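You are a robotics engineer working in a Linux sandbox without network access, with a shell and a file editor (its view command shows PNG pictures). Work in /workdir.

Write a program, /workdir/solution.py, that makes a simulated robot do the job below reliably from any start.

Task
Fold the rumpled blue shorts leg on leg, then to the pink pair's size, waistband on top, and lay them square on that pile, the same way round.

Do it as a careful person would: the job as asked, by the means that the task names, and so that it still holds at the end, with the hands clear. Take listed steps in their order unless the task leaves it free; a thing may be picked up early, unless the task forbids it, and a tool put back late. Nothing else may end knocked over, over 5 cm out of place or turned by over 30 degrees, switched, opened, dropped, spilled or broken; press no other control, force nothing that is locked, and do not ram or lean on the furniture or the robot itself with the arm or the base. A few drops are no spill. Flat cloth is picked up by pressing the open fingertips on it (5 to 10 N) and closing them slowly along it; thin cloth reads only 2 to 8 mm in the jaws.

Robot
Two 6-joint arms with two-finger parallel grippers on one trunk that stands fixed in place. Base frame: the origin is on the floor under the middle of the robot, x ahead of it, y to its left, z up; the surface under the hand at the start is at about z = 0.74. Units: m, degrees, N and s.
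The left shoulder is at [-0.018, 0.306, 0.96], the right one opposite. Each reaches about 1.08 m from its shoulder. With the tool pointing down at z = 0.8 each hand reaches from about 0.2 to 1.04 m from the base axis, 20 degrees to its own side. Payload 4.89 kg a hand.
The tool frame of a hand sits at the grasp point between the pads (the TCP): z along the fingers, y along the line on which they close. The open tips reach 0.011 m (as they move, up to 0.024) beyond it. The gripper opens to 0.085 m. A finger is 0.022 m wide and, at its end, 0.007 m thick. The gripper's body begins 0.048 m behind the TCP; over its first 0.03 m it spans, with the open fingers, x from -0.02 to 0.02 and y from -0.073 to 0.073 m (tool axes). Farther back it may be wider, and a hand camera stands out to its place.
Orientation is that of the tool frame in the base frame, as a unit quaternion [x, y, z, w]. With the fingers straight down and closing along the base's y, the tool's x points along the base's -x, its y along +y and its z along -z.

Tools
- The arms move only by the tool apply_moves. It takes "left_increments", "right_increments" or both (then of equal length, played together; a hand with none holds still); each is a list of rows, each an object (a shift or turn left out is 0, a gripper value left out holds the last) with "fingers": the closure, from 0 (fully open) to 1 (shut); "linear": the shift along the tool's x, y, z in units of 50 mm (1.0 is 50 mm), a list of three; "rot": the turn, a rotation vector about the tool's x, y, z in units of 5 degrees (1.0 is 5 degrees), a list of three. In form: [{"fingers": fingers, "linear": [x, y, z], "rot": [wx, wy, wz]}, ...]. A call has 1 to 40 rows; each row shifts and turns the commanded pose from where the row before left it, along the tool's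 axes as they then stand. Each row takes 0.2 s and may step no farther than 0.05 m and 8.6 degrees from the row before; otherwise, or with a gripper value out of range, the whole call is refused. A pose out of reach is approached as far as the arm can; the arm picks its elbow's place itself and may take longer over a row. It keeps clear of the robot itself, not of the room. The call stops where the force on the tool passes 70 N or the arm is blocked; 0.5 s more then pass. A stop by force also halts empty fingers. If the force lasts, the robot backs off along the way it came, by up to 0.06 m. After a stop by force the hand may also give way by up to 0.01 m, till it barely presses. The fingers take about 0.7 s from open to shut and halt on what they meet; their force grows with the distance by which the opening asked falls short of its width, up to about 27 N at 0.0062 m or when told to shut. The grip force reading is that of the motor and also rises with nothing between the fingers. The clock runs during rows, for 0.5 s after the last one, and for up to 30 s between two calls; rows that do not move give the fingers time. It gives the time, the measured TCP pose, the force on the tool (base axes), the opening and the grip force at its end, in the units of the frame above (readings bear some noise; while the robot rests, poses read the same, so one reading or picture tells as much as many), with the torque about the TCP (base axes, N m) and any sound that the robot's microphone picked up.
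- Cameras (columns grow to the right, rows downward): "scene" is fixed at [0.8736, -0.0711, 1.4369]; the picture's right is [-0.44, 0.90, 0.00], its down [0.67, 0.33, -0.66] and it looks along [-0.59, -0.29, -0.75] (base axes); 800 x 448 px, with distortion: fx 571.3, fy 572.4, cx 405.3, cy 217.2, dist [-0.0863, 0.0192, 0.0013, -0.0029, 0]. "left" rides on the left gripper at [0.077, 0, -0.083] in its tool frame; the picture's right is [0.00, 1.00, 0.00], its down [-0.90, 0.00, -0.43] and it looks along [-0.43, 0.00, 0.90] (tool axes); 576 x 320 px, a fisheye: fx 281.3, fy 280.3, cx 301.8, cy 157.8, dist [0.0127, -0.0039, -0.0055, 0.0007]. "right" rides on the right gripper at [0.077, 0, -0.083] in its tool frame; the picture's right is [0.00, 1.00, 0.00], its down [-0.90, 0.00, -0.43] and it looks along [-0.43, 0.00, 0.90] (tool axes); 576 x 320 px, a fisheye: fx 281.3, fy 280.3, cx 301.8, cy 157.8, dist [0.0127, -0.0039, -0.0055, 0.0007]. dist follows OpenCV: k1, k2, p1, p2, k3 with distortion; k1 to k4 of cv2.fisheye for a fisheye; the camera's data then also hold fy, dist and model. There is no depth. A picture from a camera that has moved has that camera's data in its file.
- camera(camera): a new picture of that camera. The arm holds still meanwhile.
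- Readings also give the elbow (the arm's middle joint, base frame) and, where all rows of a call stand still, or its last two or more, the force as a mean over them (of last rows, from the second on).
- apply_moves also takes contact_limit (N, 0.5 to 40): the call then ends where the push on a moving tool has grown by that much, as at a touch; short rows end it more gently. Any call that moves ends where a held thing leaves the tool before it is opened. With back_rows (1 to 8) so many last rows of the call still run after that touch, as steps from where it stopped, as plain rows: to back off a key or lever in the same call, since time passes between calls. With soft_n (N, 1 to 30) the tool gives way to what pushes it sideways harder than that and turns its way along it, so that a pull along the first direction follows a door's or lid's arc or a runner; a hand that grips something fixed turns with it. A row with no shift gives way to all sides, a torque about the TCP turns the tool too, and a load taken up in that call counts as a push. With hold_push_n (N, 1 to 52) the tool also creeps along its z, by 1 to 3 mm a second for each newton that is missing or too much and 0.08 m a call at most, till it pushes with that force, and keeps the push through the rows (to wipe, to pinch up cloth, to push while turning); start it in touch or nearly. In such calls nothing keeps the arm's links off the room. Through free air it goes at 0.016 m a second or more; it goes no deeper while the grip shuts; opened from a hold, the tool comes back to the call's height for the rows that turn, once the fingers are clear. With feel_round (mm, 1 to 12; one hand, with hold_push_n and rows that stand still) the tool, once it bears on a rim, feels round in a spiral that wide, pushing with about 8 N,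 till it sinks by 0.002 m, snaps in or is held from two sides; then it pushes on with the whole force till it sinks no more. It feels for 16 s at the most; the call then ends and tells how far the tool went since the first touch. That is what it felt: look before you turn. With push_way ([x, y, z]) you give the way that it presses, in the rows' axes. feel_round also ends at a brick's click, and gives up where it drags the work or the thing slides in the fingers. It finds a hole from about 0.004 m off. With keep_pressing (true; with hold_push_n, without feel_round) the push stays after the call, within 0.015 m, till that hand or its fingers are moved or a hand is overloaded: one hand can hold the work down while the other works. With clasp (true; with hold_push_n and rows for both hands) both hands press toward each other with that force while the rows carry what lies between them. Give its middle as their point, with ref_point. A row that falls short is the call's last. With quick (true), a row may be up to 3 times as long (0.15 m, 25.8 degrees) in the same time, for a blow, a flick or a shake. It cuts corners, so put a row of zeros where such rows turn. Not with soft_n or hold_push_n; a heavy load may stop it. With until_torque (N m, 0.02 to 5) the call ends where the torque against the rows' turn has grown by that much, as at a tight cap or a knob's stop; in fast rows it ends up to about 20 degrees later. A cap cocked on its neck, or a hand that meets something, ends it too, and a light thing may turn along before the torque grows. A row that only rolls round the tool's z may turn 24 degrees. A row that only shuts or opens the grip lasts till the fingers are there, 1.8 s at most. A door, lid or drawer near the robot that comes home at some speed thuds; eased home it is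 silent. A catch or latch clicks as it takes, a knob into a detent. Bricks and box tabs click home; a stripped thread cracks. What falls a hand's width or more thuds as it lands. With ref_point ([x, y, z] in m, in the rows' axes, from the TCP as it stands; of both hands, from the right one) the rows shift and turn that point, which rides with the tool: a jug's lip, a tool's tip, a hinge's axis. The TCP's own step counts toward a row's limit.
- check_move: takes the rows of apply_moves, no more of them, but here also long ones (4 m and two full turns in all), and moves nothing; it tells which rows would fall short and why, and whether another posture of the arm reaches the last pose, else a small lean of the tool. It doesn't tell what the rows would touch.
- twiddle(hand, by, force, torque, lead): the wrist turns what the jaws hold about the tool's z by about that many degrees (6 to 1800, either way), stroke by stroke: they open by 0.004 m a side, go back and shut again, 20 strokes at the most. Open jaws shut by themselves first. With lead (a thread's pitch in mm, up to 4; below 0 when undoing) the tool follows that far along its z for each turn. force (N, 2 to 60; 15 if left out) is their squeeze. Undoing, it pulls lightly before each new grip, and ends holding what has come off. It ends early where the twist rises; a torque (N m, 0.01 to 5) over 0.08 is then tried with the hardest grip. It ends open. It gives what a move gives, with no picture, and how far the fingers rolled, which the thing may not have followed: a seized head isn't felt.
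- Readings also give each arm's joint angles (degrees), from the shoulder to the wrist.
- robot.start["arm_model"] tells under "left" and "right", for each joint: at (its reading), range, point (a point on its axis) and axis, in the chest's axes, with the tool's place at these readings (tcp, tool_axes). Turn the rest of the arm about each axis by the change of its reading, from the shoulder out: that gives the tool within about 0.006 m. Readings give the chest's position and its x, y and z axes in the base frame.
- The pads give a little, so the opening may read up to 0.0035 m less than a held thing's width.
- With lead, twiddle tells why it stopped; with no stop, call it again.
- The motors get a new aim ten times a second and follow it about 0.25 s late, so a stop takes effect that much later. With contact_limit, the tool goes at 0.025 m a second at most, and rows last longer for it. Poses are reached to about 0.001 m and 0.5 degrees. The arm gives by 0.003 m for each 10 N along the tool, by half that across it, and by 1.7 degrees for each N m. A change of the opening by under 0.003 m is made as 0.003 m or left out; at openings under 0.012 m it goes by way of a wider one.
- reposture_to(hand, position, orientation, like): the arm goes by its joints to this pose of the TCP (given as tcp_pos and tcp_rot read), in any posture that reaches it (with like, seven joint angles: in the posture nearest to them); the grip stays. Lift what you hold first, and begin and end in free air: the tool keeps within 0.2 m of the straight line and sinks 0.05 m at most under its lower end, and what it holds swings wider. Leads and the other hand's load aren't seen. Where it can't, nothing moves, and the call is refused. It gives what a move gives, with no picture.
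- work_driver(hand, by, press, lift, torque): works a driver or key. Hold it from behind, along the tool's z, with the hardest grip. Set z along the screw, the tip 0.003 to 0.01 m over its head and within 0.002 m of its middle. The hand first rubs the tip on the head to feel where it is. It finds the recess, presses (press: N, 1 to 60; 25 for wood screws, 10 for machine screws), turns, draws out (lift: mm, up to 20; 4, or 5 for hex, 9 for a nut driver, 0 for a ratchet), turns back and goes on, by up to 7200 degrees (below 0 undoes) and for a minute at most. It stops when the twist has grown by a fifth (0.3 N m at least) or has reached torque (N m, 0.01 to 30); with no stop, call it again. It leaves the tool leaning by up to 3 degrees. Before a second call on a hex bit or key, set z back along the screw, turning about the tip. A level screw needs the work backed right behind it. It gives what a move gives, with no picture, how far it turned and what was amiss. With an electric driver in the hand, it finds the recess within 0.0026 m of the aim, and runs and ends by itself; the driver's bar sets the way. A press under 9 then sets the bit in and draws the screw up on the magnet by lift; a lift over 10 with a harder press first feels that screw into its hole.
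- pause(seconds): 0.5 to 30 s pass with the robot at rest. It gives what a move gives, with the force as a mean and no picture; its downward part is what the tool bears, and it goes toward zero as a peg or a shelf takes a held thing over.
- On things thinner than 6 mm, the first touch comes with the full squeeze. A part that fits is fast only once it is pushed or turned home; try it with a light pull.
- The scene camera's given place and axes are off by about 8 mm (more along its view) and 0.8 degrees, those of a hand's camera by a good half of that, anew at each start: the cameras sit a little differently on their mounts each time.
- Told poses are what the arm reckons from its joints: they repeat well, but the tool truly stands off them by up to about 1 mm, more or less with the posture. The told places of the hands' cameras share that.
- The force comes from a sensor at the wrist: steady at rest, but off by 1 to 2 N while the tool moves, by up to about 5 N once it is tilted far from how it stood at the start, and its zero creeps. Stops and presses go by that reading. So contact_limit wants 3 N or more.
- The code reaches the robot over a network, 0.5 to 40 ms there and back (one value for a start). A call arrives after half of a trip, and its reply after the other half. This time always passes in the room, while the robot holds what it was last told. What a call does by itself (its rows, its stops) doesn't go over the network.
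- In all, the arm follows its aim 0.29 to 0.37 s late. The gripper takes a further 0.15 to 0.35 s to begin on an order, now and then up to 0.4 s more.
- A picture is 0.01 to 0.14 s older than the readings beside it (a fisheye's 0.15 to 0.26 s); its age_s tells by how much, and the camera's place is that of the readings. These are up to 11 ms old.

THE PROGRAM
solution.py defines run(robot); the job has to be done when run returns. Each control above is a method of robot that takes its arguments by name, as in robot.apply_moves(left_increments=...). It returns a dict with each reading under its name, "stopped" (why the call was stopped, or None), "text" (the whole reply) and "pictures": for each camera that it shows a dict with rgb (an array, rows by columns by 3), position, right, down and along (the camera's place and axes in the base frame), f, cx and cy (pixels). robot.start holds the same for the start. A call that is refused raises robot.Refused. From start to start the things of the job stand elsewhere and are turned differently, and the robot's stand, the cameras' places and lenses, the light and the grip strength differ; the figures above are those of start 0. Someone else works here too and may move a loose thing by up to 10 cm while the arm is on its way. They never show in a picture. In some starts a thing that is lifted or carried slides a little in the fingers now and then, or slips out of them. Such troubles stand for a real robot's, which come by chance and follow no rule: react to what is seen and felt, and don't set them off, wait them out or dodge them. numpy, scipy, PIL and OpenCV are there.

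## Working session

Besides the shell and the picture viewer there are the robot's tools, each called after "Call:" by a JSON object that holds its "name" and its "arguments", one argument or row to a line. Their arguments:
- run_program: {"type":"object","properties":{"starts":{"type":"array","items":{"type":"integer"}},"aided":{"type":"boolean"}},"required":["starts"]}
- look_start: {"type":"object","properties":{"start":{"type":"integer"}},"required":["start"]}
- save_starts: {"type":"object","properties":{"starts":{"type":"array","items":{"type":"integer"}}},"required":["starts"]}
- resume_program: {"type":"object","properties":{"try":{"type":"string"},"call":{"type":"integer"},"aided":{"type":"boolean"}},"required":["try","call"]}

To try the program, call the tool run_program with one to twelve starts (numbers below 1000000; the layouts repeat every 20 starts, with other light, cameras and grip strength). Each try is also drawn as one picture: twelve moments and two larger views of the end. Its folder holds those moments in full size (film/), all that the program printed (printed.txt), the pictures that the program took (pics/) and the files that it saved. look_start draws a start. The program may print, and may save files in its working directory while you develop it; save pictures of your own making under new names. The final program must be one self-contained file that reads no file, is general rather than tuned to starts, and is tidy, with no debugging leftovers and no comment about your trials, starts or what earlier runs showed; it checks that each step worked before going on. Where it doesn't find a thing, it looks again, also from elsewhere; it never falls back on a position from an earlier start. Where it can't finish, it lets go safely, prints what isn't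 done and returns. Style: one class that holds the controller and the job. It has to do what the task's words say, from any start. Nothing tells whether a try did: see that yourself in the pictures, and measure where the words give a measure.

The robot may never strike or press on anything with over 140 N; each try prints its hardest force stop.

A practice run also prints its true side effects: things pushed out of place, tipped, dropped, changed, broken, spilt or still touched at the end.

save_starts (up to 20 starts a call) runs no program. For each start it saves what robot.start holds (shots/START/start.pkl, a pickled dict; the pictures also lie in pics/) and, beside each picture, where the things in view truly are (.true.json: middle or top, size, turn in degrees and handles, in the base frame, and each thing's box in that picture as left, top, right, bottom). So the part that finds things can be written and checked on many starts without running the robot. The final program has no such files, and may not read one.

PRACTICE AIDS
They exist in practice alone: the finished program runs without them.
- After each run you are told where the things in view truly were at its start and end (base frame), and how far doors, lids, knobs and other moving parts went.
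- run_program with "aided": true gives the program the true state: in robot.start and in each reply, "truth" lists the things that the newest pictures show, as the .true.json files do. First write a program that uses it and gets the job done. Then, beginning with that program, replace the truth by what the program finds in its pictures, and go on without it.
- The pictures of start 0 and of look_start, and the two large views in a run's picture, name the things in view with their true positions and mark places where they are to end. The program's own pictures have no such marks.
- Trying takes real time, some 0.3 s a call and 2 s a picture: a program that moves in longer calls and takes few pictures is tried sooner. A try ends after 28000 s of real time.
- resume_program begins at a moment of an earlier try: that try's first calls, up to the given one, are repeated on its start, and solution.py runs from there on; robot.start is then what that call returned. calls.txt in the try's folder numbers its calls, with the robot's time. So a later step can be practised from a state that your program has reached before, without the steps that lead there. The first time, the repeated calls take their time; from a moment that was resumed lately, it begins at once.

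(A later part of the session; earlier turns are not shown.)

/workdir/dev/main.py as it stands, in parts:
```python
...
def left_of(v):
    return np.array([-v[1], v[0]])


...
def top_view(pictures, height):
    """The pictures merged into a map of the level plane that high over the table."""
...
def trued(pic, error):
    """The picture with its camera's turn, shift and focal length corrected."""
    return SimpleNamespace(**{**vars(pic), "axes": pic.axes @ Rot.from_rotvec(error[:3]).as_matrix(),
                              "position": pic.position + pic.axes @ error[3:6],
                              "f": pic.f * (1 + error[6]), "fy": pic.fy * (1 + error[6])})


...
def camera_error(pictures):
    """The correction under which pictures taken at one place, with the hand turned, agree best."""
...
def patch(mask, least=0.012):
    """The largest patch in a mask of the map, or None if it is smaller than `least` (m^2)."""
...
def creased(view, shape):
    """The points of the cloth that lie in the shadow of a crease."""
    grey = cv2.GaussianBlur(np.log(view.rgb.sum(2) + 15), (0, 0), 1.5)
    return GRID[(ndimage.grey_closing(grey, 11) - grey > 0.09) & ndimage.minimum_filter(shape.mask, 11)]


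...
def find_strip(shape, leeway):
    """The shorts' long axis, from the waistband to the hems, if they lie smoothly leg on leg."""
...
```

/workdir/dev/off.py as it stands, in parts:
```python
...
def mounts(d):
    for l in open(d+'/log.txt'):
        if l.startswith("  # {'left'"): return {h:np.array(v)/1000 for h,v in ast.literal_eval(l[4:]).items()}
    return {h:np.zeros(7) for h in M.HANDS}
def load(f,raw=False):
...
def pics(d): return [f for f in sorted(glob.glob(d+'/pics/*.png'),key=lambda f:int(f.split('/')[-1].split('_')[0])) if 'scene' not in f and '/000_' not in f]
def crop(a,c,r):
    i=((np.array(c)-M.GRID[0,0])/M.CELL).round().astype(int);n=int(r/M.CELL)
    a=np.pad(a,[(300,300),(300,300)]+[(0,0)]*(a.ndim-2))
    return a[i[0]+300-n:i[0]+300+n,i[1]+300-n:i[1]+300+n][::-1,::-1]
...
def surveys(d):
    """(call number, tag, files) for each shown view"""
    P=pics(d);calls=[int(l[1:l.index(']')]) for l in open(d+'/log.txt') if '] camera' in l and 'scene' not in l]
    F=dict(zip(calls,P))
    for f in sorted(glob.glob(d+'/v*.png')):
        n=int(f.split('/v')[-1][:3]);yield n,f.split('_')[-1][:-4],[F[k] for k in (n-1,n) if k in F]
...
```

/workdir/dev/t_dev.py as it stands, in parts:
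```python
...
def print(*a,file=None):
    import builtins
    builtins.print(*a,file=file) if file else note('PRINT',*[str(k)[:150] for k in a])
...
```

```bash
cd /workdir && cat dev/fin.py && python3 dev/fin.py 046 3000:-1,3 3018:-1,4 3003:1,1 3005:-4,3 3011:-2,4 3016:-1,-1
```

```text
"""fin.py RUN 'start:dx,dy ...' : measure final-build runs (true pink shift in mm)"""
import sys;sys.path.insert(0,'/workdir/dev')
import off
from off import *
from multiprocessing import Pool
off.mounts=lambda d:{h:np.zeros(7) for h in M.HANDS}
SH={a.split(':')[0]:np.array(eval(a.split(':')[1]))/1000 for a in sys.argv[2:]}
def one(d):
    P=pics(d);R=[f for f in P if 'right' in f]
    solo=[f for i,f in enumerate(P) if 'right' in f and 'left' not in P[i-1]]
    k=R.index(solo[0]);err=M.camera_error([load(f) for f in R[k-3:k]])
    v0=M.top_view([M.trued(load(solo[0]),err)],M.PILE-.004);pile=M.find_pile(M.patch(v0.pink))
    s=d.split('start')[1];pile.centre=pile.centre+SH.get(s,0)
    v=M.top_view([M.trued(load(R[-1]),err)],M.PILE+.01);p=M.patch(v.blue);p.view=v;p.creases=M.creased(v,p)
    o=M.on_pile(pile,p.outline);b=np.array([-o.min(0),o.max(0)])-pile.size/2
    po=(pile.centre+pile.outline).astype(np.float32)
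    out=max(-cv2.pointPolygonTest(po*1000,(float(q[0]*1000),float(q[1]*1000)),True) for q in p.outline)
    line=f'{s} beyond near/left/far/right {(b.ravel()*1000).round()} size {np.ptp(o,axis=0).round(3)} pink {pile.size.round(3)} past outline {out:.0f} untidy {M.untidiness(p,pile):.2f}'
    im=cv2.resize(np.clip(crop(v.rgb,pile.centre,.2),0,255).astype(np.uint8)[...,::-1],None,fx=2.4,fy=2.4,interpolation=cv2.INTER_CUBIC)
    c=M.GRID[0,0]+((pile.centre-M.GRID[0,0])/M.CELL).round()*M.CELL
    px=((.2-(po-c))/M.CELL-.5)[:,::-1]*2.4
    cv2.polylines(im,[px.round().astype(np.int32)],True,(0,255,255),1);cv2.putText(im,s,(5,22),0,.7,(0,0,255),2)
    return line,im
with Pool(2) as p: R=p.map(one,sorted(glob.glob(f'runs/{sys.argv[1]}_*')))
for l,_ in R: print(l)
ims=[i for _,i in R]
while len(ims)%4: ims.append(ims[0]*0)
cv2.imwrite('dev/m1.png',np.vstack([np.hstack(ims[i:i+4]) for i in range(0,len(ims),4)]))
3000 beyond near/left/far/right [ 3.  1.  7. -3.] size [0.278 0.3  ] pink [0.268 0.302] past outline 10 untidy 0.50
3002 beyond near/left/far/right [ 6.  3.  4. 10.] size [0.278 0.312] pink [0.268 0.299] past outline 12 untidy 0.40
3003 beyond near/left/far/right [7. 3. 3. 7.] size [0.278 0.312] pink [0.268 0.302] past outline 16 untidy 0.42
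3004 beyond near/left/far/right [ 4. -2.  4. 14.] size [0.276 0.316] pink [0.268 0.304] past outline 16 untidy 0.67
3005 beyond near/left/far/right [ 2.  3. 14.  7.] size [0.284 0.31 ] pink [0.268 0.3  ] past outline 16 untidy 0.73
3007 beyond near/left/far/right [ 6. -4.  6.  6.] size [0.28  0.304] pink [0.268 0.302] past outline 14 untidy 0.47
3008 beyond near/left/far/right [-0. -0.  4.  4.] size [0.272 0.306] pink [0.268 0.302] past outline 12 untidy 0.60
3010 beyond near/left/far/right [-4. -6.  8.  6.] size [0.272 0.3  ] pink [0.268 0.3  ] past outline 22 untidy 0.60
3011 beyond near/left/far/right [ 4. -2.  6. 12.] size [0.278 0.312] pink [0.268 0.302] past outline 17 untidy 0.53
3013 beyond near/left/far/right [ 6.  4.  4. -0.] size [0.276 0.304] pink [0.266 0.3  ] past outline 12 untidy 0.39
3016 beyond near/left/far/right [ 5. -3. -1. 11.] size [0.272 0.31 ] pink [0.268 0.302] past outline 21 untidy 0.53
3018 beyond near/left/far/right [ 3.  6. 13. -2.] size [0.284 0.306] pink [0.268 0.302] past outline 14 untidy 0.67
```

View /workdir/dev/m1.png

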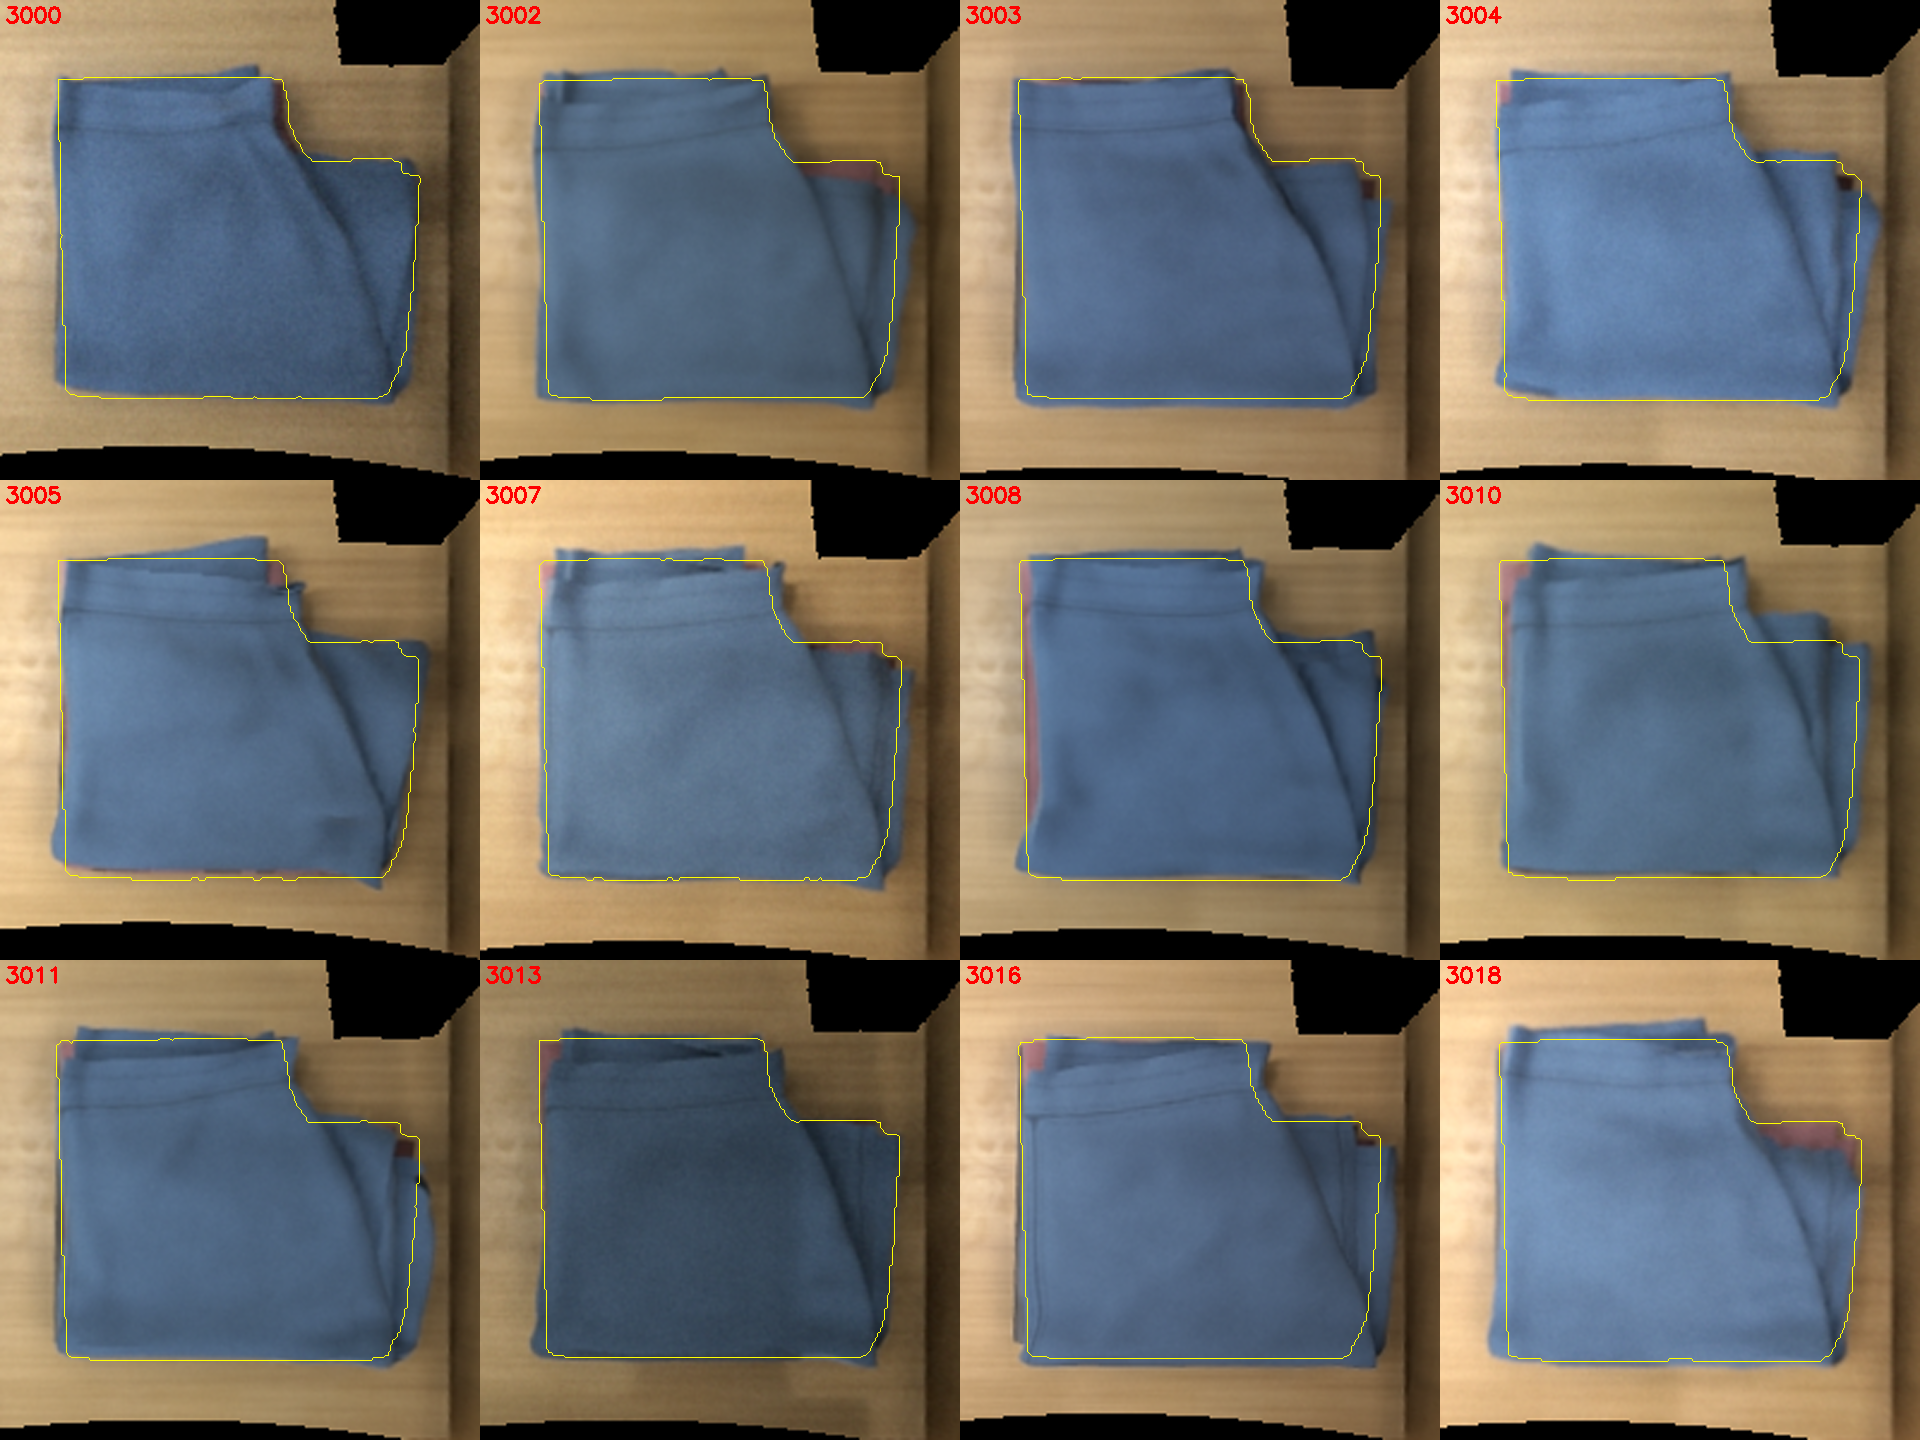

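```bash
cd /workdir && sed -e 's/    line=f/    dd=np.array([-cv2.pointPolygonTest(po*1000,(float(q[0]*1000),float(q[1]*1000)),True) for q in p.outline]);hull=cv2.convexHull(po*1000);hh=max(-cv2.pointPolygonTest(hull,(float(q[0]*1000),float(q[1]*1000)),True) for q in p.outline);print(s,"worst at (up,out)",o[dd.argmax()].round(3),round(dd.max()),"length over 15mm:",2*int((dd>15).sum()),"past hull",round(hh))\n    line=f/' -e 's#dev/m1.png#/tmp/m1.png#' -e 's/^for l,_ in R: print(l)//' dev/fin.py > /tmp/fin2.py && python3 /tmp/fin2.py 046 3000:-1,3 3018:-1,4 3003:1,1 3005:-4,3 3011:-2,4 3016:-1,-1 | sort; cat runs/046_*/printed.txt | sort | uniq -c; grep -n "left the tool\|stopped" runs/046_start3005/calls.txt | cut -c1-250; cat dev/seq.py; python3 dev/seq.py 046 3005 3018 3003 3008
```

```text
3000 worst at (up,out) [-0.119  0.14 ] 10 length over 15mm: 0 past hull 9
3002 worst at (up,out) [-0.001  0.159] 12 length over 15mm: 0 past hull 11
3003 worst at (up,out) [-0.127  0.144] 16 length over 15mm: 2 past hull 15
3004 worst at (up,out) [0.004 0.166] 16 length over 15mm: 20 past hull 16
3005 worst at (up,out) [0.148 0.021] 16 length over 15mm: 2 past hull 15
3007 worst at (up,out) [-0.116  0.147] 14 length over 15mm: 0 past hull 14
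3008 worst at (up,out) [0.128 0.051] 12 length over 15mm: 0 past hull 10
3010 worst at (up,out) [0.086 0.086] 22 length over 15mm: 56 past hull 10
3011 worst at (up,out) [-0.058  0.161] 17 length over 15mm: 52 past hull 16
3013 worst at (up,out) [0.109 0.052] 12 length over 15mm: 0 past hull 10
3016 worst at (up,out) [-0.137  0.146] 21 length over 15mm: 70 past hull 21
3018 worst at (up,out) [-0.117 -0.157] 14 length over 15mm: 0 past hull 13
     12 Done: the blue shorts lie neatly folded on the pile.
      1 Setback: stopped in row 5 (left hand): the held thing left the tool; the commanded pose is now the measured one
"""seq.py RUN starts... : every survey / pile view of a final-build run"""
import sys,os;sys.path.insert(0,'/workdir/dev')
import off
from off import *
from multiprocessing import Pool
off.mounts=lambda d:{h:np.zeros(7) for h in M.HANDS}
SZ=int(os.environ.get('SZ',180));C=int(os.environ.get('COLS',11))
def one(s):
    d=glob.glob(f'runs/{sys.argv[1]}_start{s}')[0];P=pics(d);G=[];i=0
    while i<len(P):
        n=2 if 'left' in P[i] else 1;G.append(P[i:i+n]);i+=n
    k=next(i for i,g in enumerate(G) if len(g)==1)
    err={h:M.camera_error([load(g[j]) for g in G[k-3:k]]) for j,h in enumerate(M.HANDS)}
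    ims=[];pl=None
    for g in G[k:]:
        pc=[M.trued(load(f),err['left' if 'left' in f else 'right']) for f in g];t=''
        if len(g)==1:
            v=M.top_view(pc,M.PILE-.004);pk=M.patch(v.pink,.05)
            if pk: pl=M.find_pile(pk);continue
            v=M.top_view(pc,M.PILE+.01);b=M.patch(v.blue)
            if not b: continue
            b.view=v;b.creases=M.creased(v,b);o=M.on_pile(pl,b.outline)
            t='P%.2f %s'%(M.untidiness(b,pl),(np.ptp(o,axis=0)*1000).round().astype(int));r=.22
            print(s,g[0][-13:],t,((np.array([-o.min(0),o.max(0)])-pl.size/2).ravel()*1000).round())
        else:
            v=M.top_view(pc,.008);b=M.patch(v.blue);r=.38
            if not b: continue
            b.creases=M.creased(v,b);w=M.find_waistband(b);t='%.3f %s'%(b.area,'W' if w else '')
        im=cv2.resize(np.clip(crop(v.rgb,b.centre,r),0,255).astype(np.uint8)[...,::-1],(SZ,SZ),interpolation=cv2.INTER_AREA)
        cv2.putText(im,s+' '+g[0].split('/')[-1][:3],(2,12),0,.42,(0,0,255),1);cv2.putText(im,t,(2,SZ-5),0,.42,(0,255,255),1);ims.append(im)
    while len(ims)%C: ims.append(ims[0]*0)
    return np.vstack([np.hstack(ims[i:i+C]) for i in range(0,len(ims),C)])
with Pool(2) as p: cv2.imwrite('dev/m1.png',np.vstack(p.map(one,sys.argv[2:])))
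3005 192_right.png P0.60 [284 306] [ 2. -0. 12.  2.]
3005 200_right.png P16.07 [284 310] [   8. -238.    6.  244.]
3003 115_right.png P0.80 [280 304] [ 2. 10.  8. -8.]
3003 123_right.png P9.13 [282 304] [   6. -134.    6.  136.]
3003 251_right.png P0.39 [278 312] [4. 6. 4. 4.]
3003 259_right.png P9.73 [278 312] [   6. -140.    2.  150.]
3018 284_right.png P0.73 [284 304] [ 2.  2. 14. -4.]
3018 292_right.png P10.73 [284 306] [   6. -158.   10.  158.]
3008 107_right.png P0.80 [280 316] [ 6. -2.  6. 16.]
3008 223_right.png P0.60 [272 306] [-0. -0.  4.  4.]
```

View /workdir/dev/m1.png

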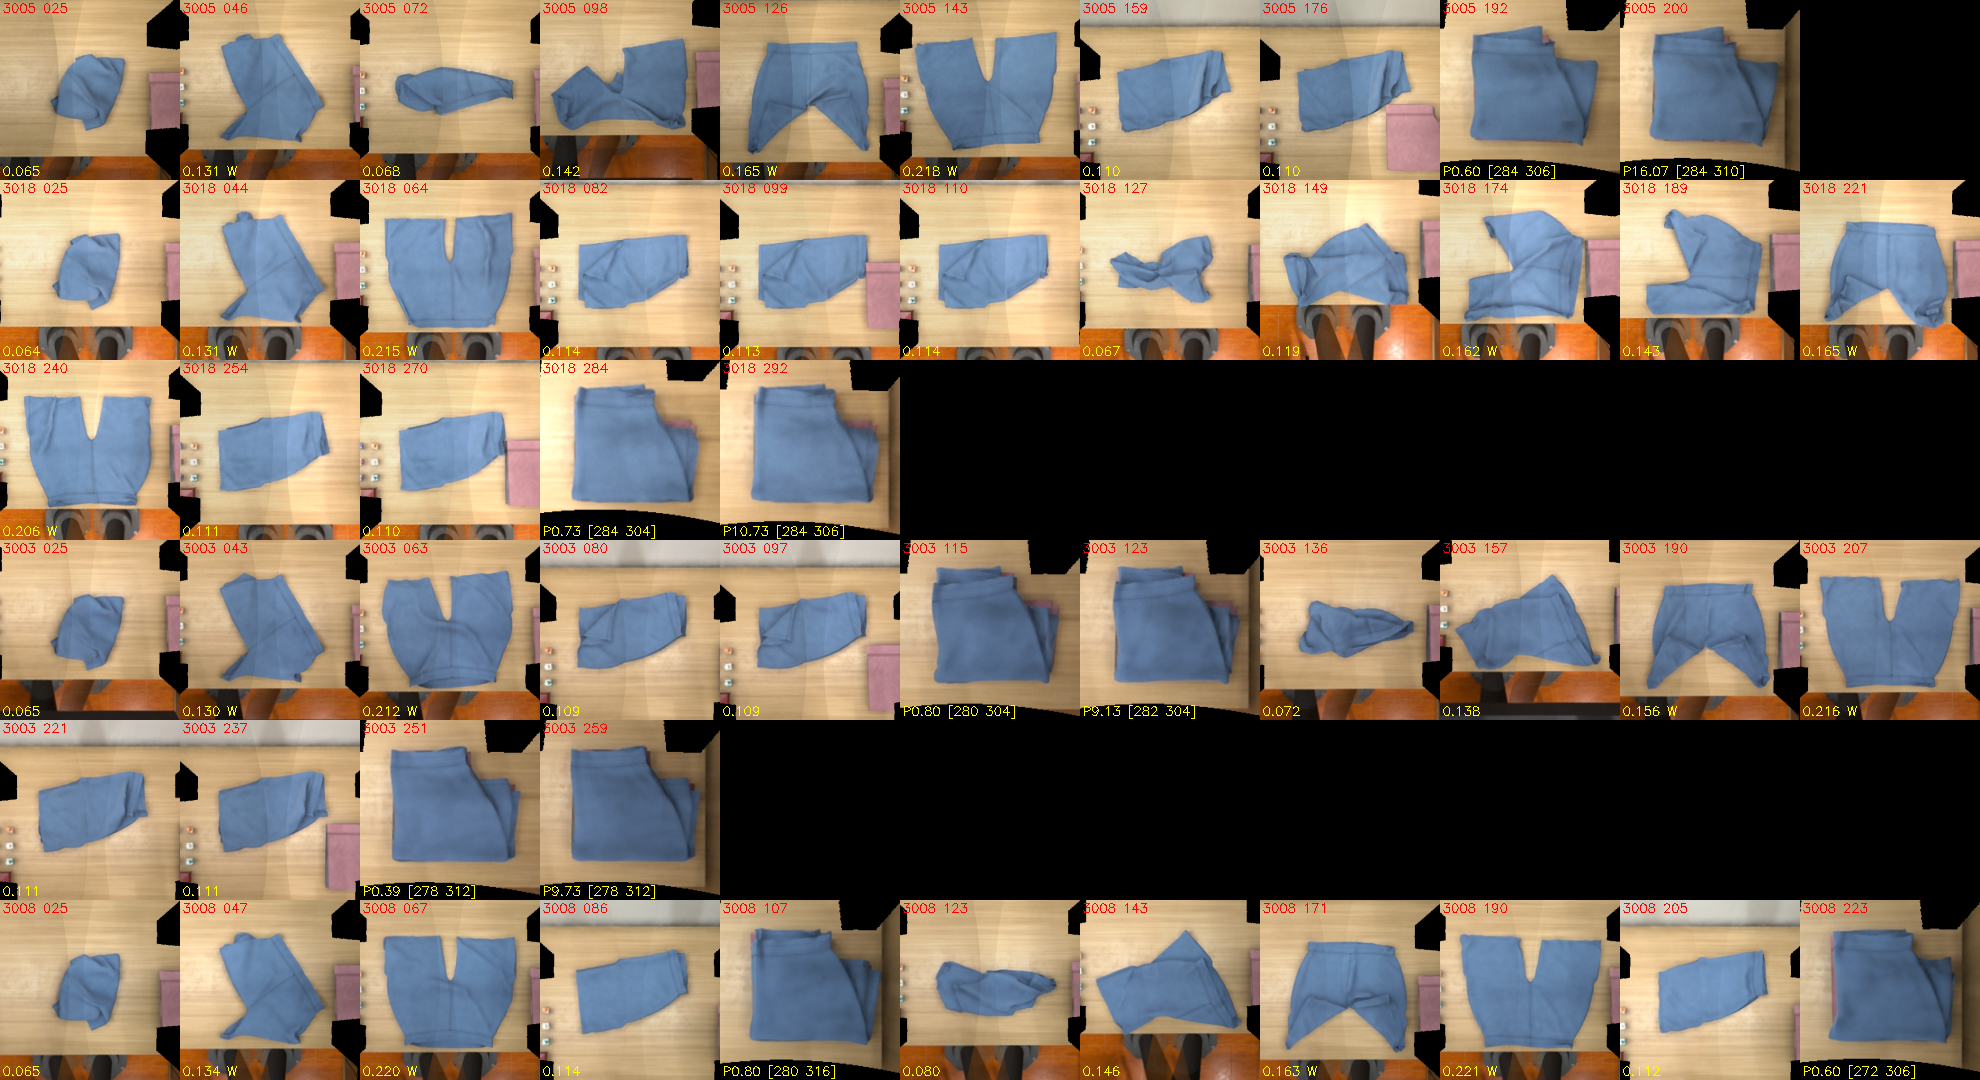

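View /workdir/runs/046_start3005/film.png

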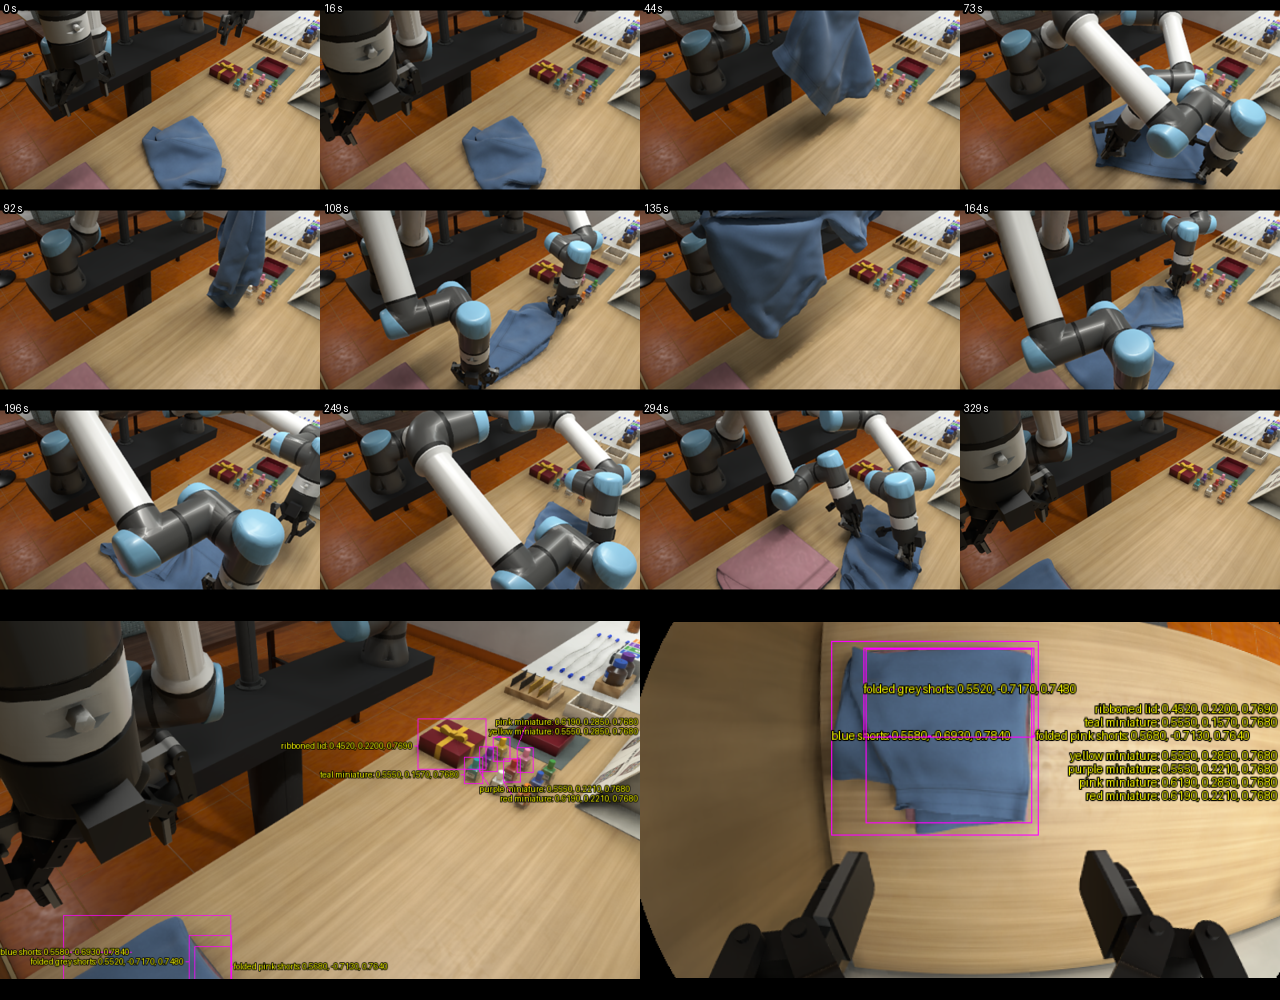

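```bash
cd /workdir && cat dev/fs.py && python3 dev/fs.py 046
```

```text
"""fs.py RUN: flat -> strip pairs of a final-build run"""
import sys,os;sys.path.insert(0,'/workdir/dev')
import off
from off import *
from multiprocessing import Pool
off.mounts=lambda d:{h:np.zeros(7) for h in M.HANDS}
def one(d):
    s=d.split('start')[1];P=pics(d);G=[];i=0
    while i<len(P):
        n=2 if 'left' in P[i] else 1;G.append(P[i:i+n]);i+=n
    k=next(i for i,g in enumerate(G) if len(g)==1)
    err={h:M.camera_error([load(g[j]) for g in G[k-3:k]]) for j,h in enumerate(M.HANDS)}
    ims=[];prev=None
    for g in G[k:]:
        if len(g)==1: continue
        v=M.top_view([M.trued(load(f),err['left' if 'left' in f else 'right']) for f in g],.008);b=M.patch(v.blue)
        if not b or b.area<.05: continue
        b.creases=M.creased(v,b);b.view=v;w=M.find_waistband(b)
        if prev and prev[1] and prev[0].area>.195 and .09<b.area<.125:
            f,fw=prev;side='F' if M.lies_front_up(f,fw) else 'B';ok=M.find_strip(b,1) is not None
            edge=np.min((f.outline[np.abs((f.outline-fw.middle)@M.left_of(fw.down))<.02]-fw.middle)@fw.down)
            t=f'{s} {side} {"ok" if ok else "BAD"} edge {edge*1000:.0f} W {M.distance(*fw.ends)*1000:.0f} C {M.distance(fw.middle,fw.crotch)*1000:.0f}'
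            im=np.hstack([np.clip(crop(x.view.rgb,x.centre,.32),0,255).astype(np.uint8)[25:-25,:,::-1] for x in (f,b)]).copy()
            cv2.putText(im,t,(2,14),0,.5,(0,0,255),1);ims.append(im)
        prev=(b,w)
    return ims
with Pool(2) as p: ims=sum(p.map(one,sorted(glob.glob(f'runs/{sys.argv[1]}_*'))),[])
while len(ims)%3: ims.append(ims[0]*0)
cv2.imwrite('dev/m1.png',np.vstack([np.hstack(ims[i:i+3]) for i in range(0,len(ims),3)]))
```

View /workdir/dev/m1.png

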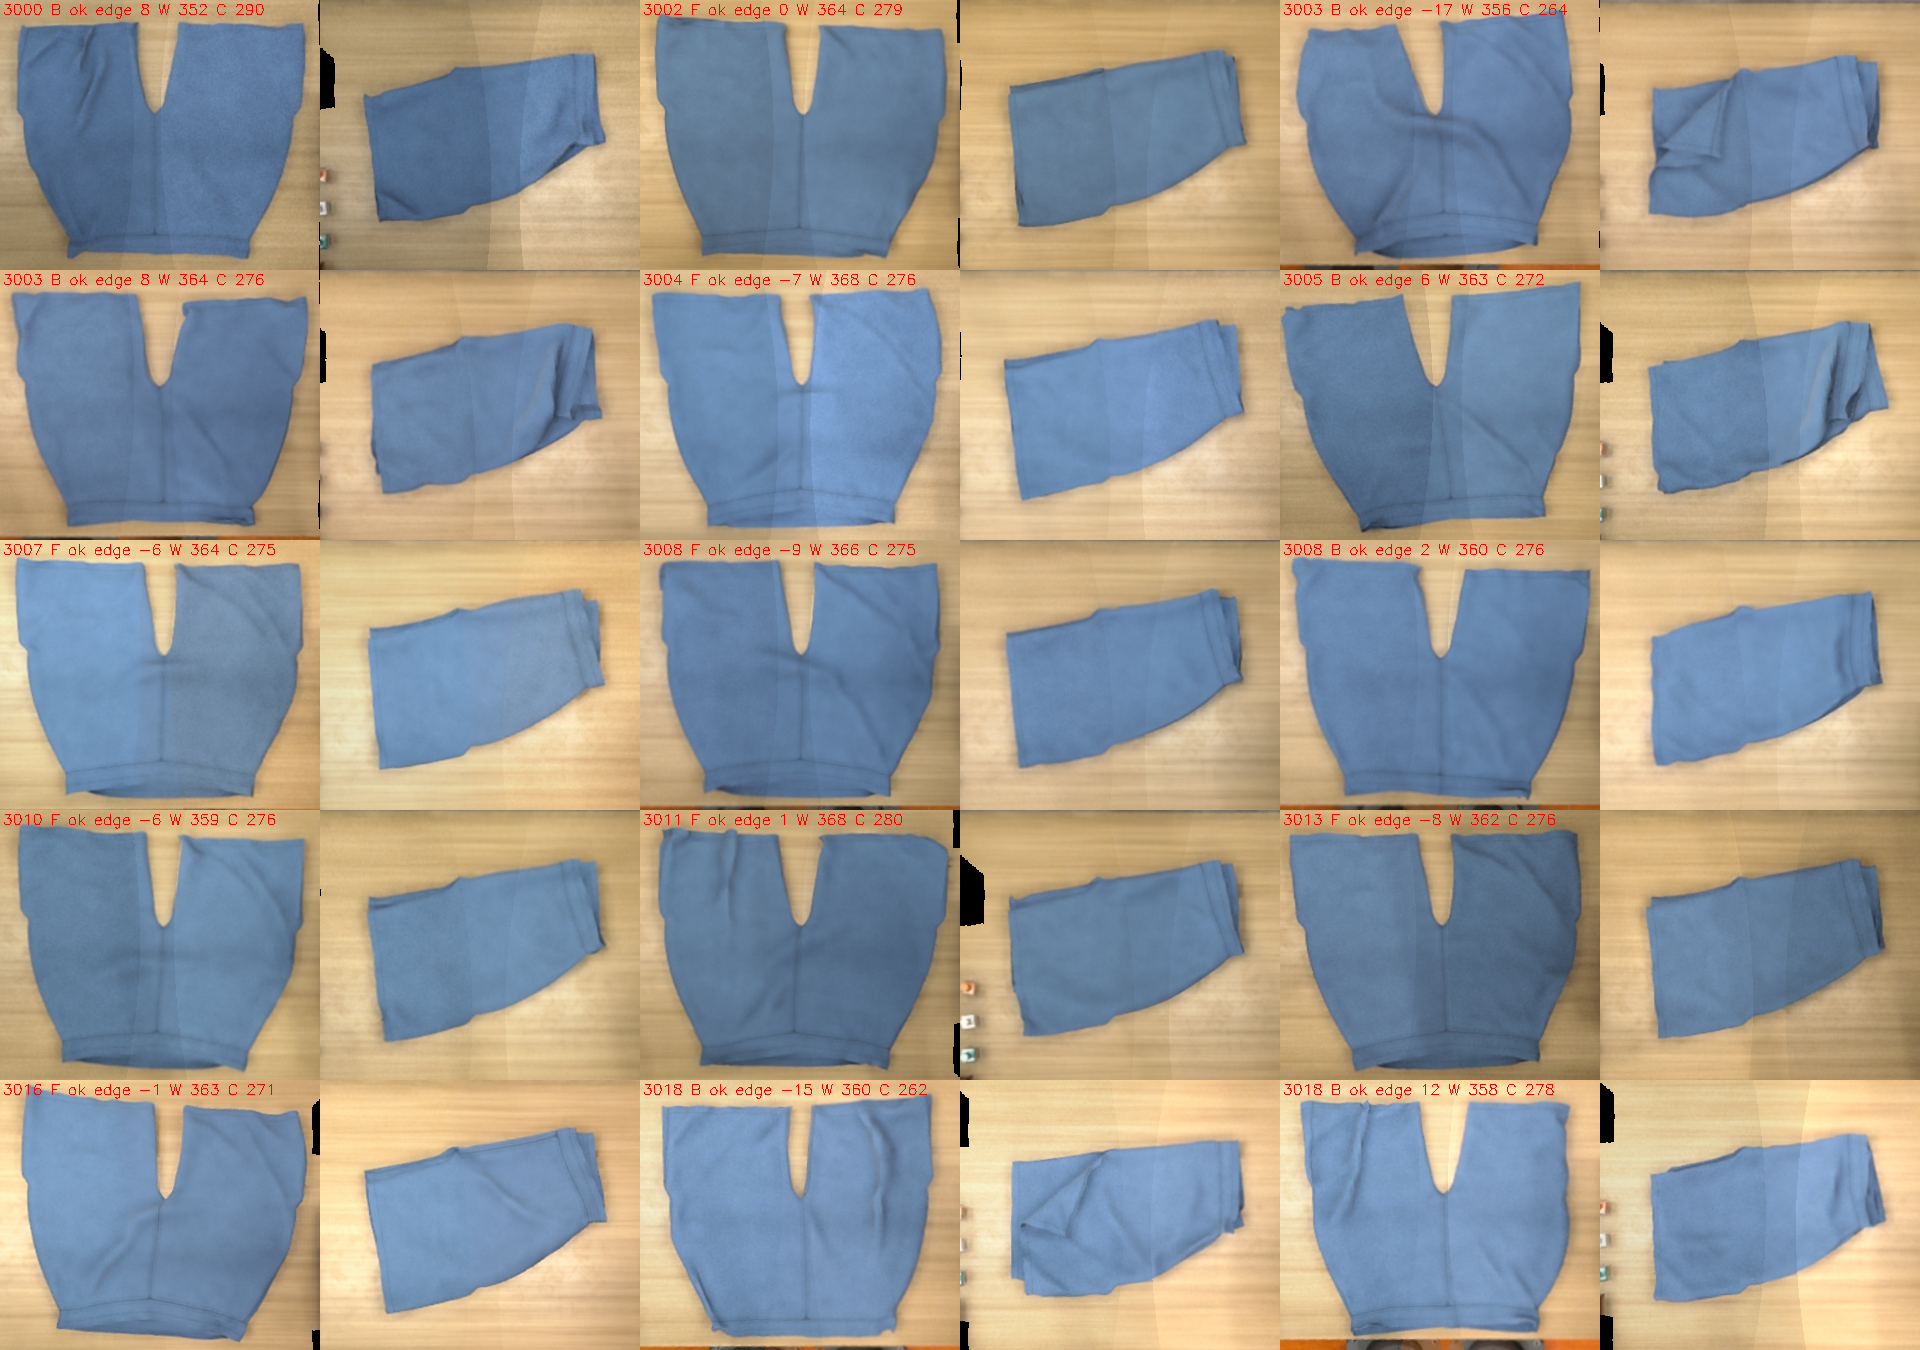

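```bash
cd /workdir; ls dev/*.pkl /tmp/*.pkl 2>/dev/null; nproc; cat > dev/hemset.py <<'E'
"""all strips of the final-build and late dev runs -> /tmp/strips.pkl"""
import sys,os,pickle;sys.path.insert(0,'/workdir/dev')
import off
from off import *
from multiprocessing import Pool
real=off.mounts
def keep(name,v):
    b=M.patch(v.blue)
    if not b or not .1<b.area<.128: return []
    b.creases=M.creased(v,b);ax=M.find_strip(b,1.15)
    if ax is None: return []
    return [dict(name=name,axis=ax,centre=b.centre,creases=b.creases,rgb=crop(v.rgb,b.centre,.32).astype(np.float32) if 1 else None,mask=crop(b.mask,b.centre,.32))]
def one(d):
    R=[]
    try:
        if os.path.exists(d+'/log.txt'):
            off.mounts=real
            for n,tag,fs in surveys(d):
                if tag=='strip' and len(fs)==2: R+=keep(d[5:8]+'/'+d.split('start')[1]+'/'+str(n),M.top_view([load(f) for f in fs],.008))
            return R
        off.mounts=lambda d:{h:np.zeros(7) for h in M.HANDS}
        P=pics(d);G=[];i=0
        while i<len(P):
            n=2 if 'left' in P[i] else 1;G.append(P[i:i+n]);i+=n
        k=next(i for i,g in enumerate(G) if len(g)==1)
        err={h:M.camera_error([load(g[j]) for g in G[k-3:k]]) for j,h in enumerate(M.HANDS)}
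        for g in G[k:]:
            if len(g)==2: R+=keep(d[5:8]+'/'+d.split('start')[1]+'/'+g[0].split('/')[-1][:3],M.top_view([M.trued(load(f),err['left' if 'left' in f else 'right']) for f in g],.008))
    except Exception as e: print(d,repr(e))
    return R
D=[d for d in sorted(glob.glob('runs/0*')) if int(d[5:8])>=30 and '2008' not in d and int(d[5:8])!=45]
with Pool(2) as p: R=sum(p.map(one,D,1),[])
pickle.dump(R,open('/tmp/strips.pkl','wb'));print(len(R))
E
time python3 dev/hemset.py
```

```text
/tmp/Q.pkl
/tmp/all.pkl
/tmp/db.pkl
/tmp/db030.pkl
/tmp/db031.pkl
/tmp/db032.pkl
/tmp/db033.pkl
/tmp/db034.pkl
/tmp/db035.pkl
/tmp/db036.pkl
/tmp/db037.pkl
/tmp/db039.pkl
/tmp/db040.pkl
/tmp/db041.pkl
/tmp/db042.pkl
/tmp/fin.pkl
2
180
real	1m50.112s
user	3m10.118s
sys	0m22.186s
```

```bash
cd /workdir && cat > /tmp/c.py <<'E'
import sys,os,pickle;sys.path.insert(0,'/workdir/dev')
from off import *
R=pickle.load(open('/tmp/strips.pkl','rb'))
for r in R:
    a=(r['creases']-r['centre'])@r['axis'];c=(r['creases']-r['centre'])@M.left_of(r['axis'])
    r['n']=int(np.sum(a>.03))
R.sort(key=lambda r:-r['n'])
print([r['n'] for r in R])
ims=[]
for r in R[:54]:
    im=np.clip(r['rgb'],0,255).astype(np.uint8)[50:-50,:,::-1].copy()
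    cv2.putText(im,f"{r['name']} {r['n']}",(2,14),0,.55,(0,0,255),1);ims.append(im)
cv2.imwrite('dev/m1.png',np.vstack([np.hstack(ims[i:i+6]) for i in range(0,len(ims),6)]))
E
python3 /tmp/c.py; ls runs/046_start3003/film
```

```text
[1062, 1038, 1028, 949, 946, 932, 875, 809, 799, 772, 766, 750, 742, 733, 712, 702, 701, 692, 644, 641, 597, 290, 275, 266, 260, 255, 252, 226, 219, 182, 175, 175, 170, 169, 169, 167, 154, 152, 147, 147, 145, 132, 121, 121, 114, 114, 103, 103, 100, 95, 91, 89, 83, 82, 79, 75, 75, 74, 73, 73, 71, 68, 67, 60, 59, 52, 50, 47, 47, 44, 40, 37, 36, 36, 34, 29, 28, 26, 23, 22, 21, 20, 20, 20, 19, 19, 19, 17, 16, 16, 16, 15, 15, 14, 13, 13, 13, 12, 12, 12, 11, 7, 7, 6, 6, 4, 4, 3, 3, 3, 2, 2, 2, 2, 2, 2, 1, 1, 0, 0, 0, 0, 0, 0, 0, 0, 0, 0, 0, 0, 0, 0, 0, 0, 0, 0, 0, 0, 0, 0, 0, 0, 0, 0, 0, 0, 0, 0, 0, 0, 0, 0, 0, 0, 0, 0, 0, 0, 0, 0, 0, 0, 0, 0, 0, 0, 0, 0, 0, 0, 0, 0, 0, 0, 0, 0, 0, 0, 0, 0]
00_0s.png
01_25s.png
02_45s.png
03_74s.png
04_101s.png
05_126s.png
06_154s.png
07_198s.png
08_247s.png
09_308s.png
10_367s.png
11_433s.png
```

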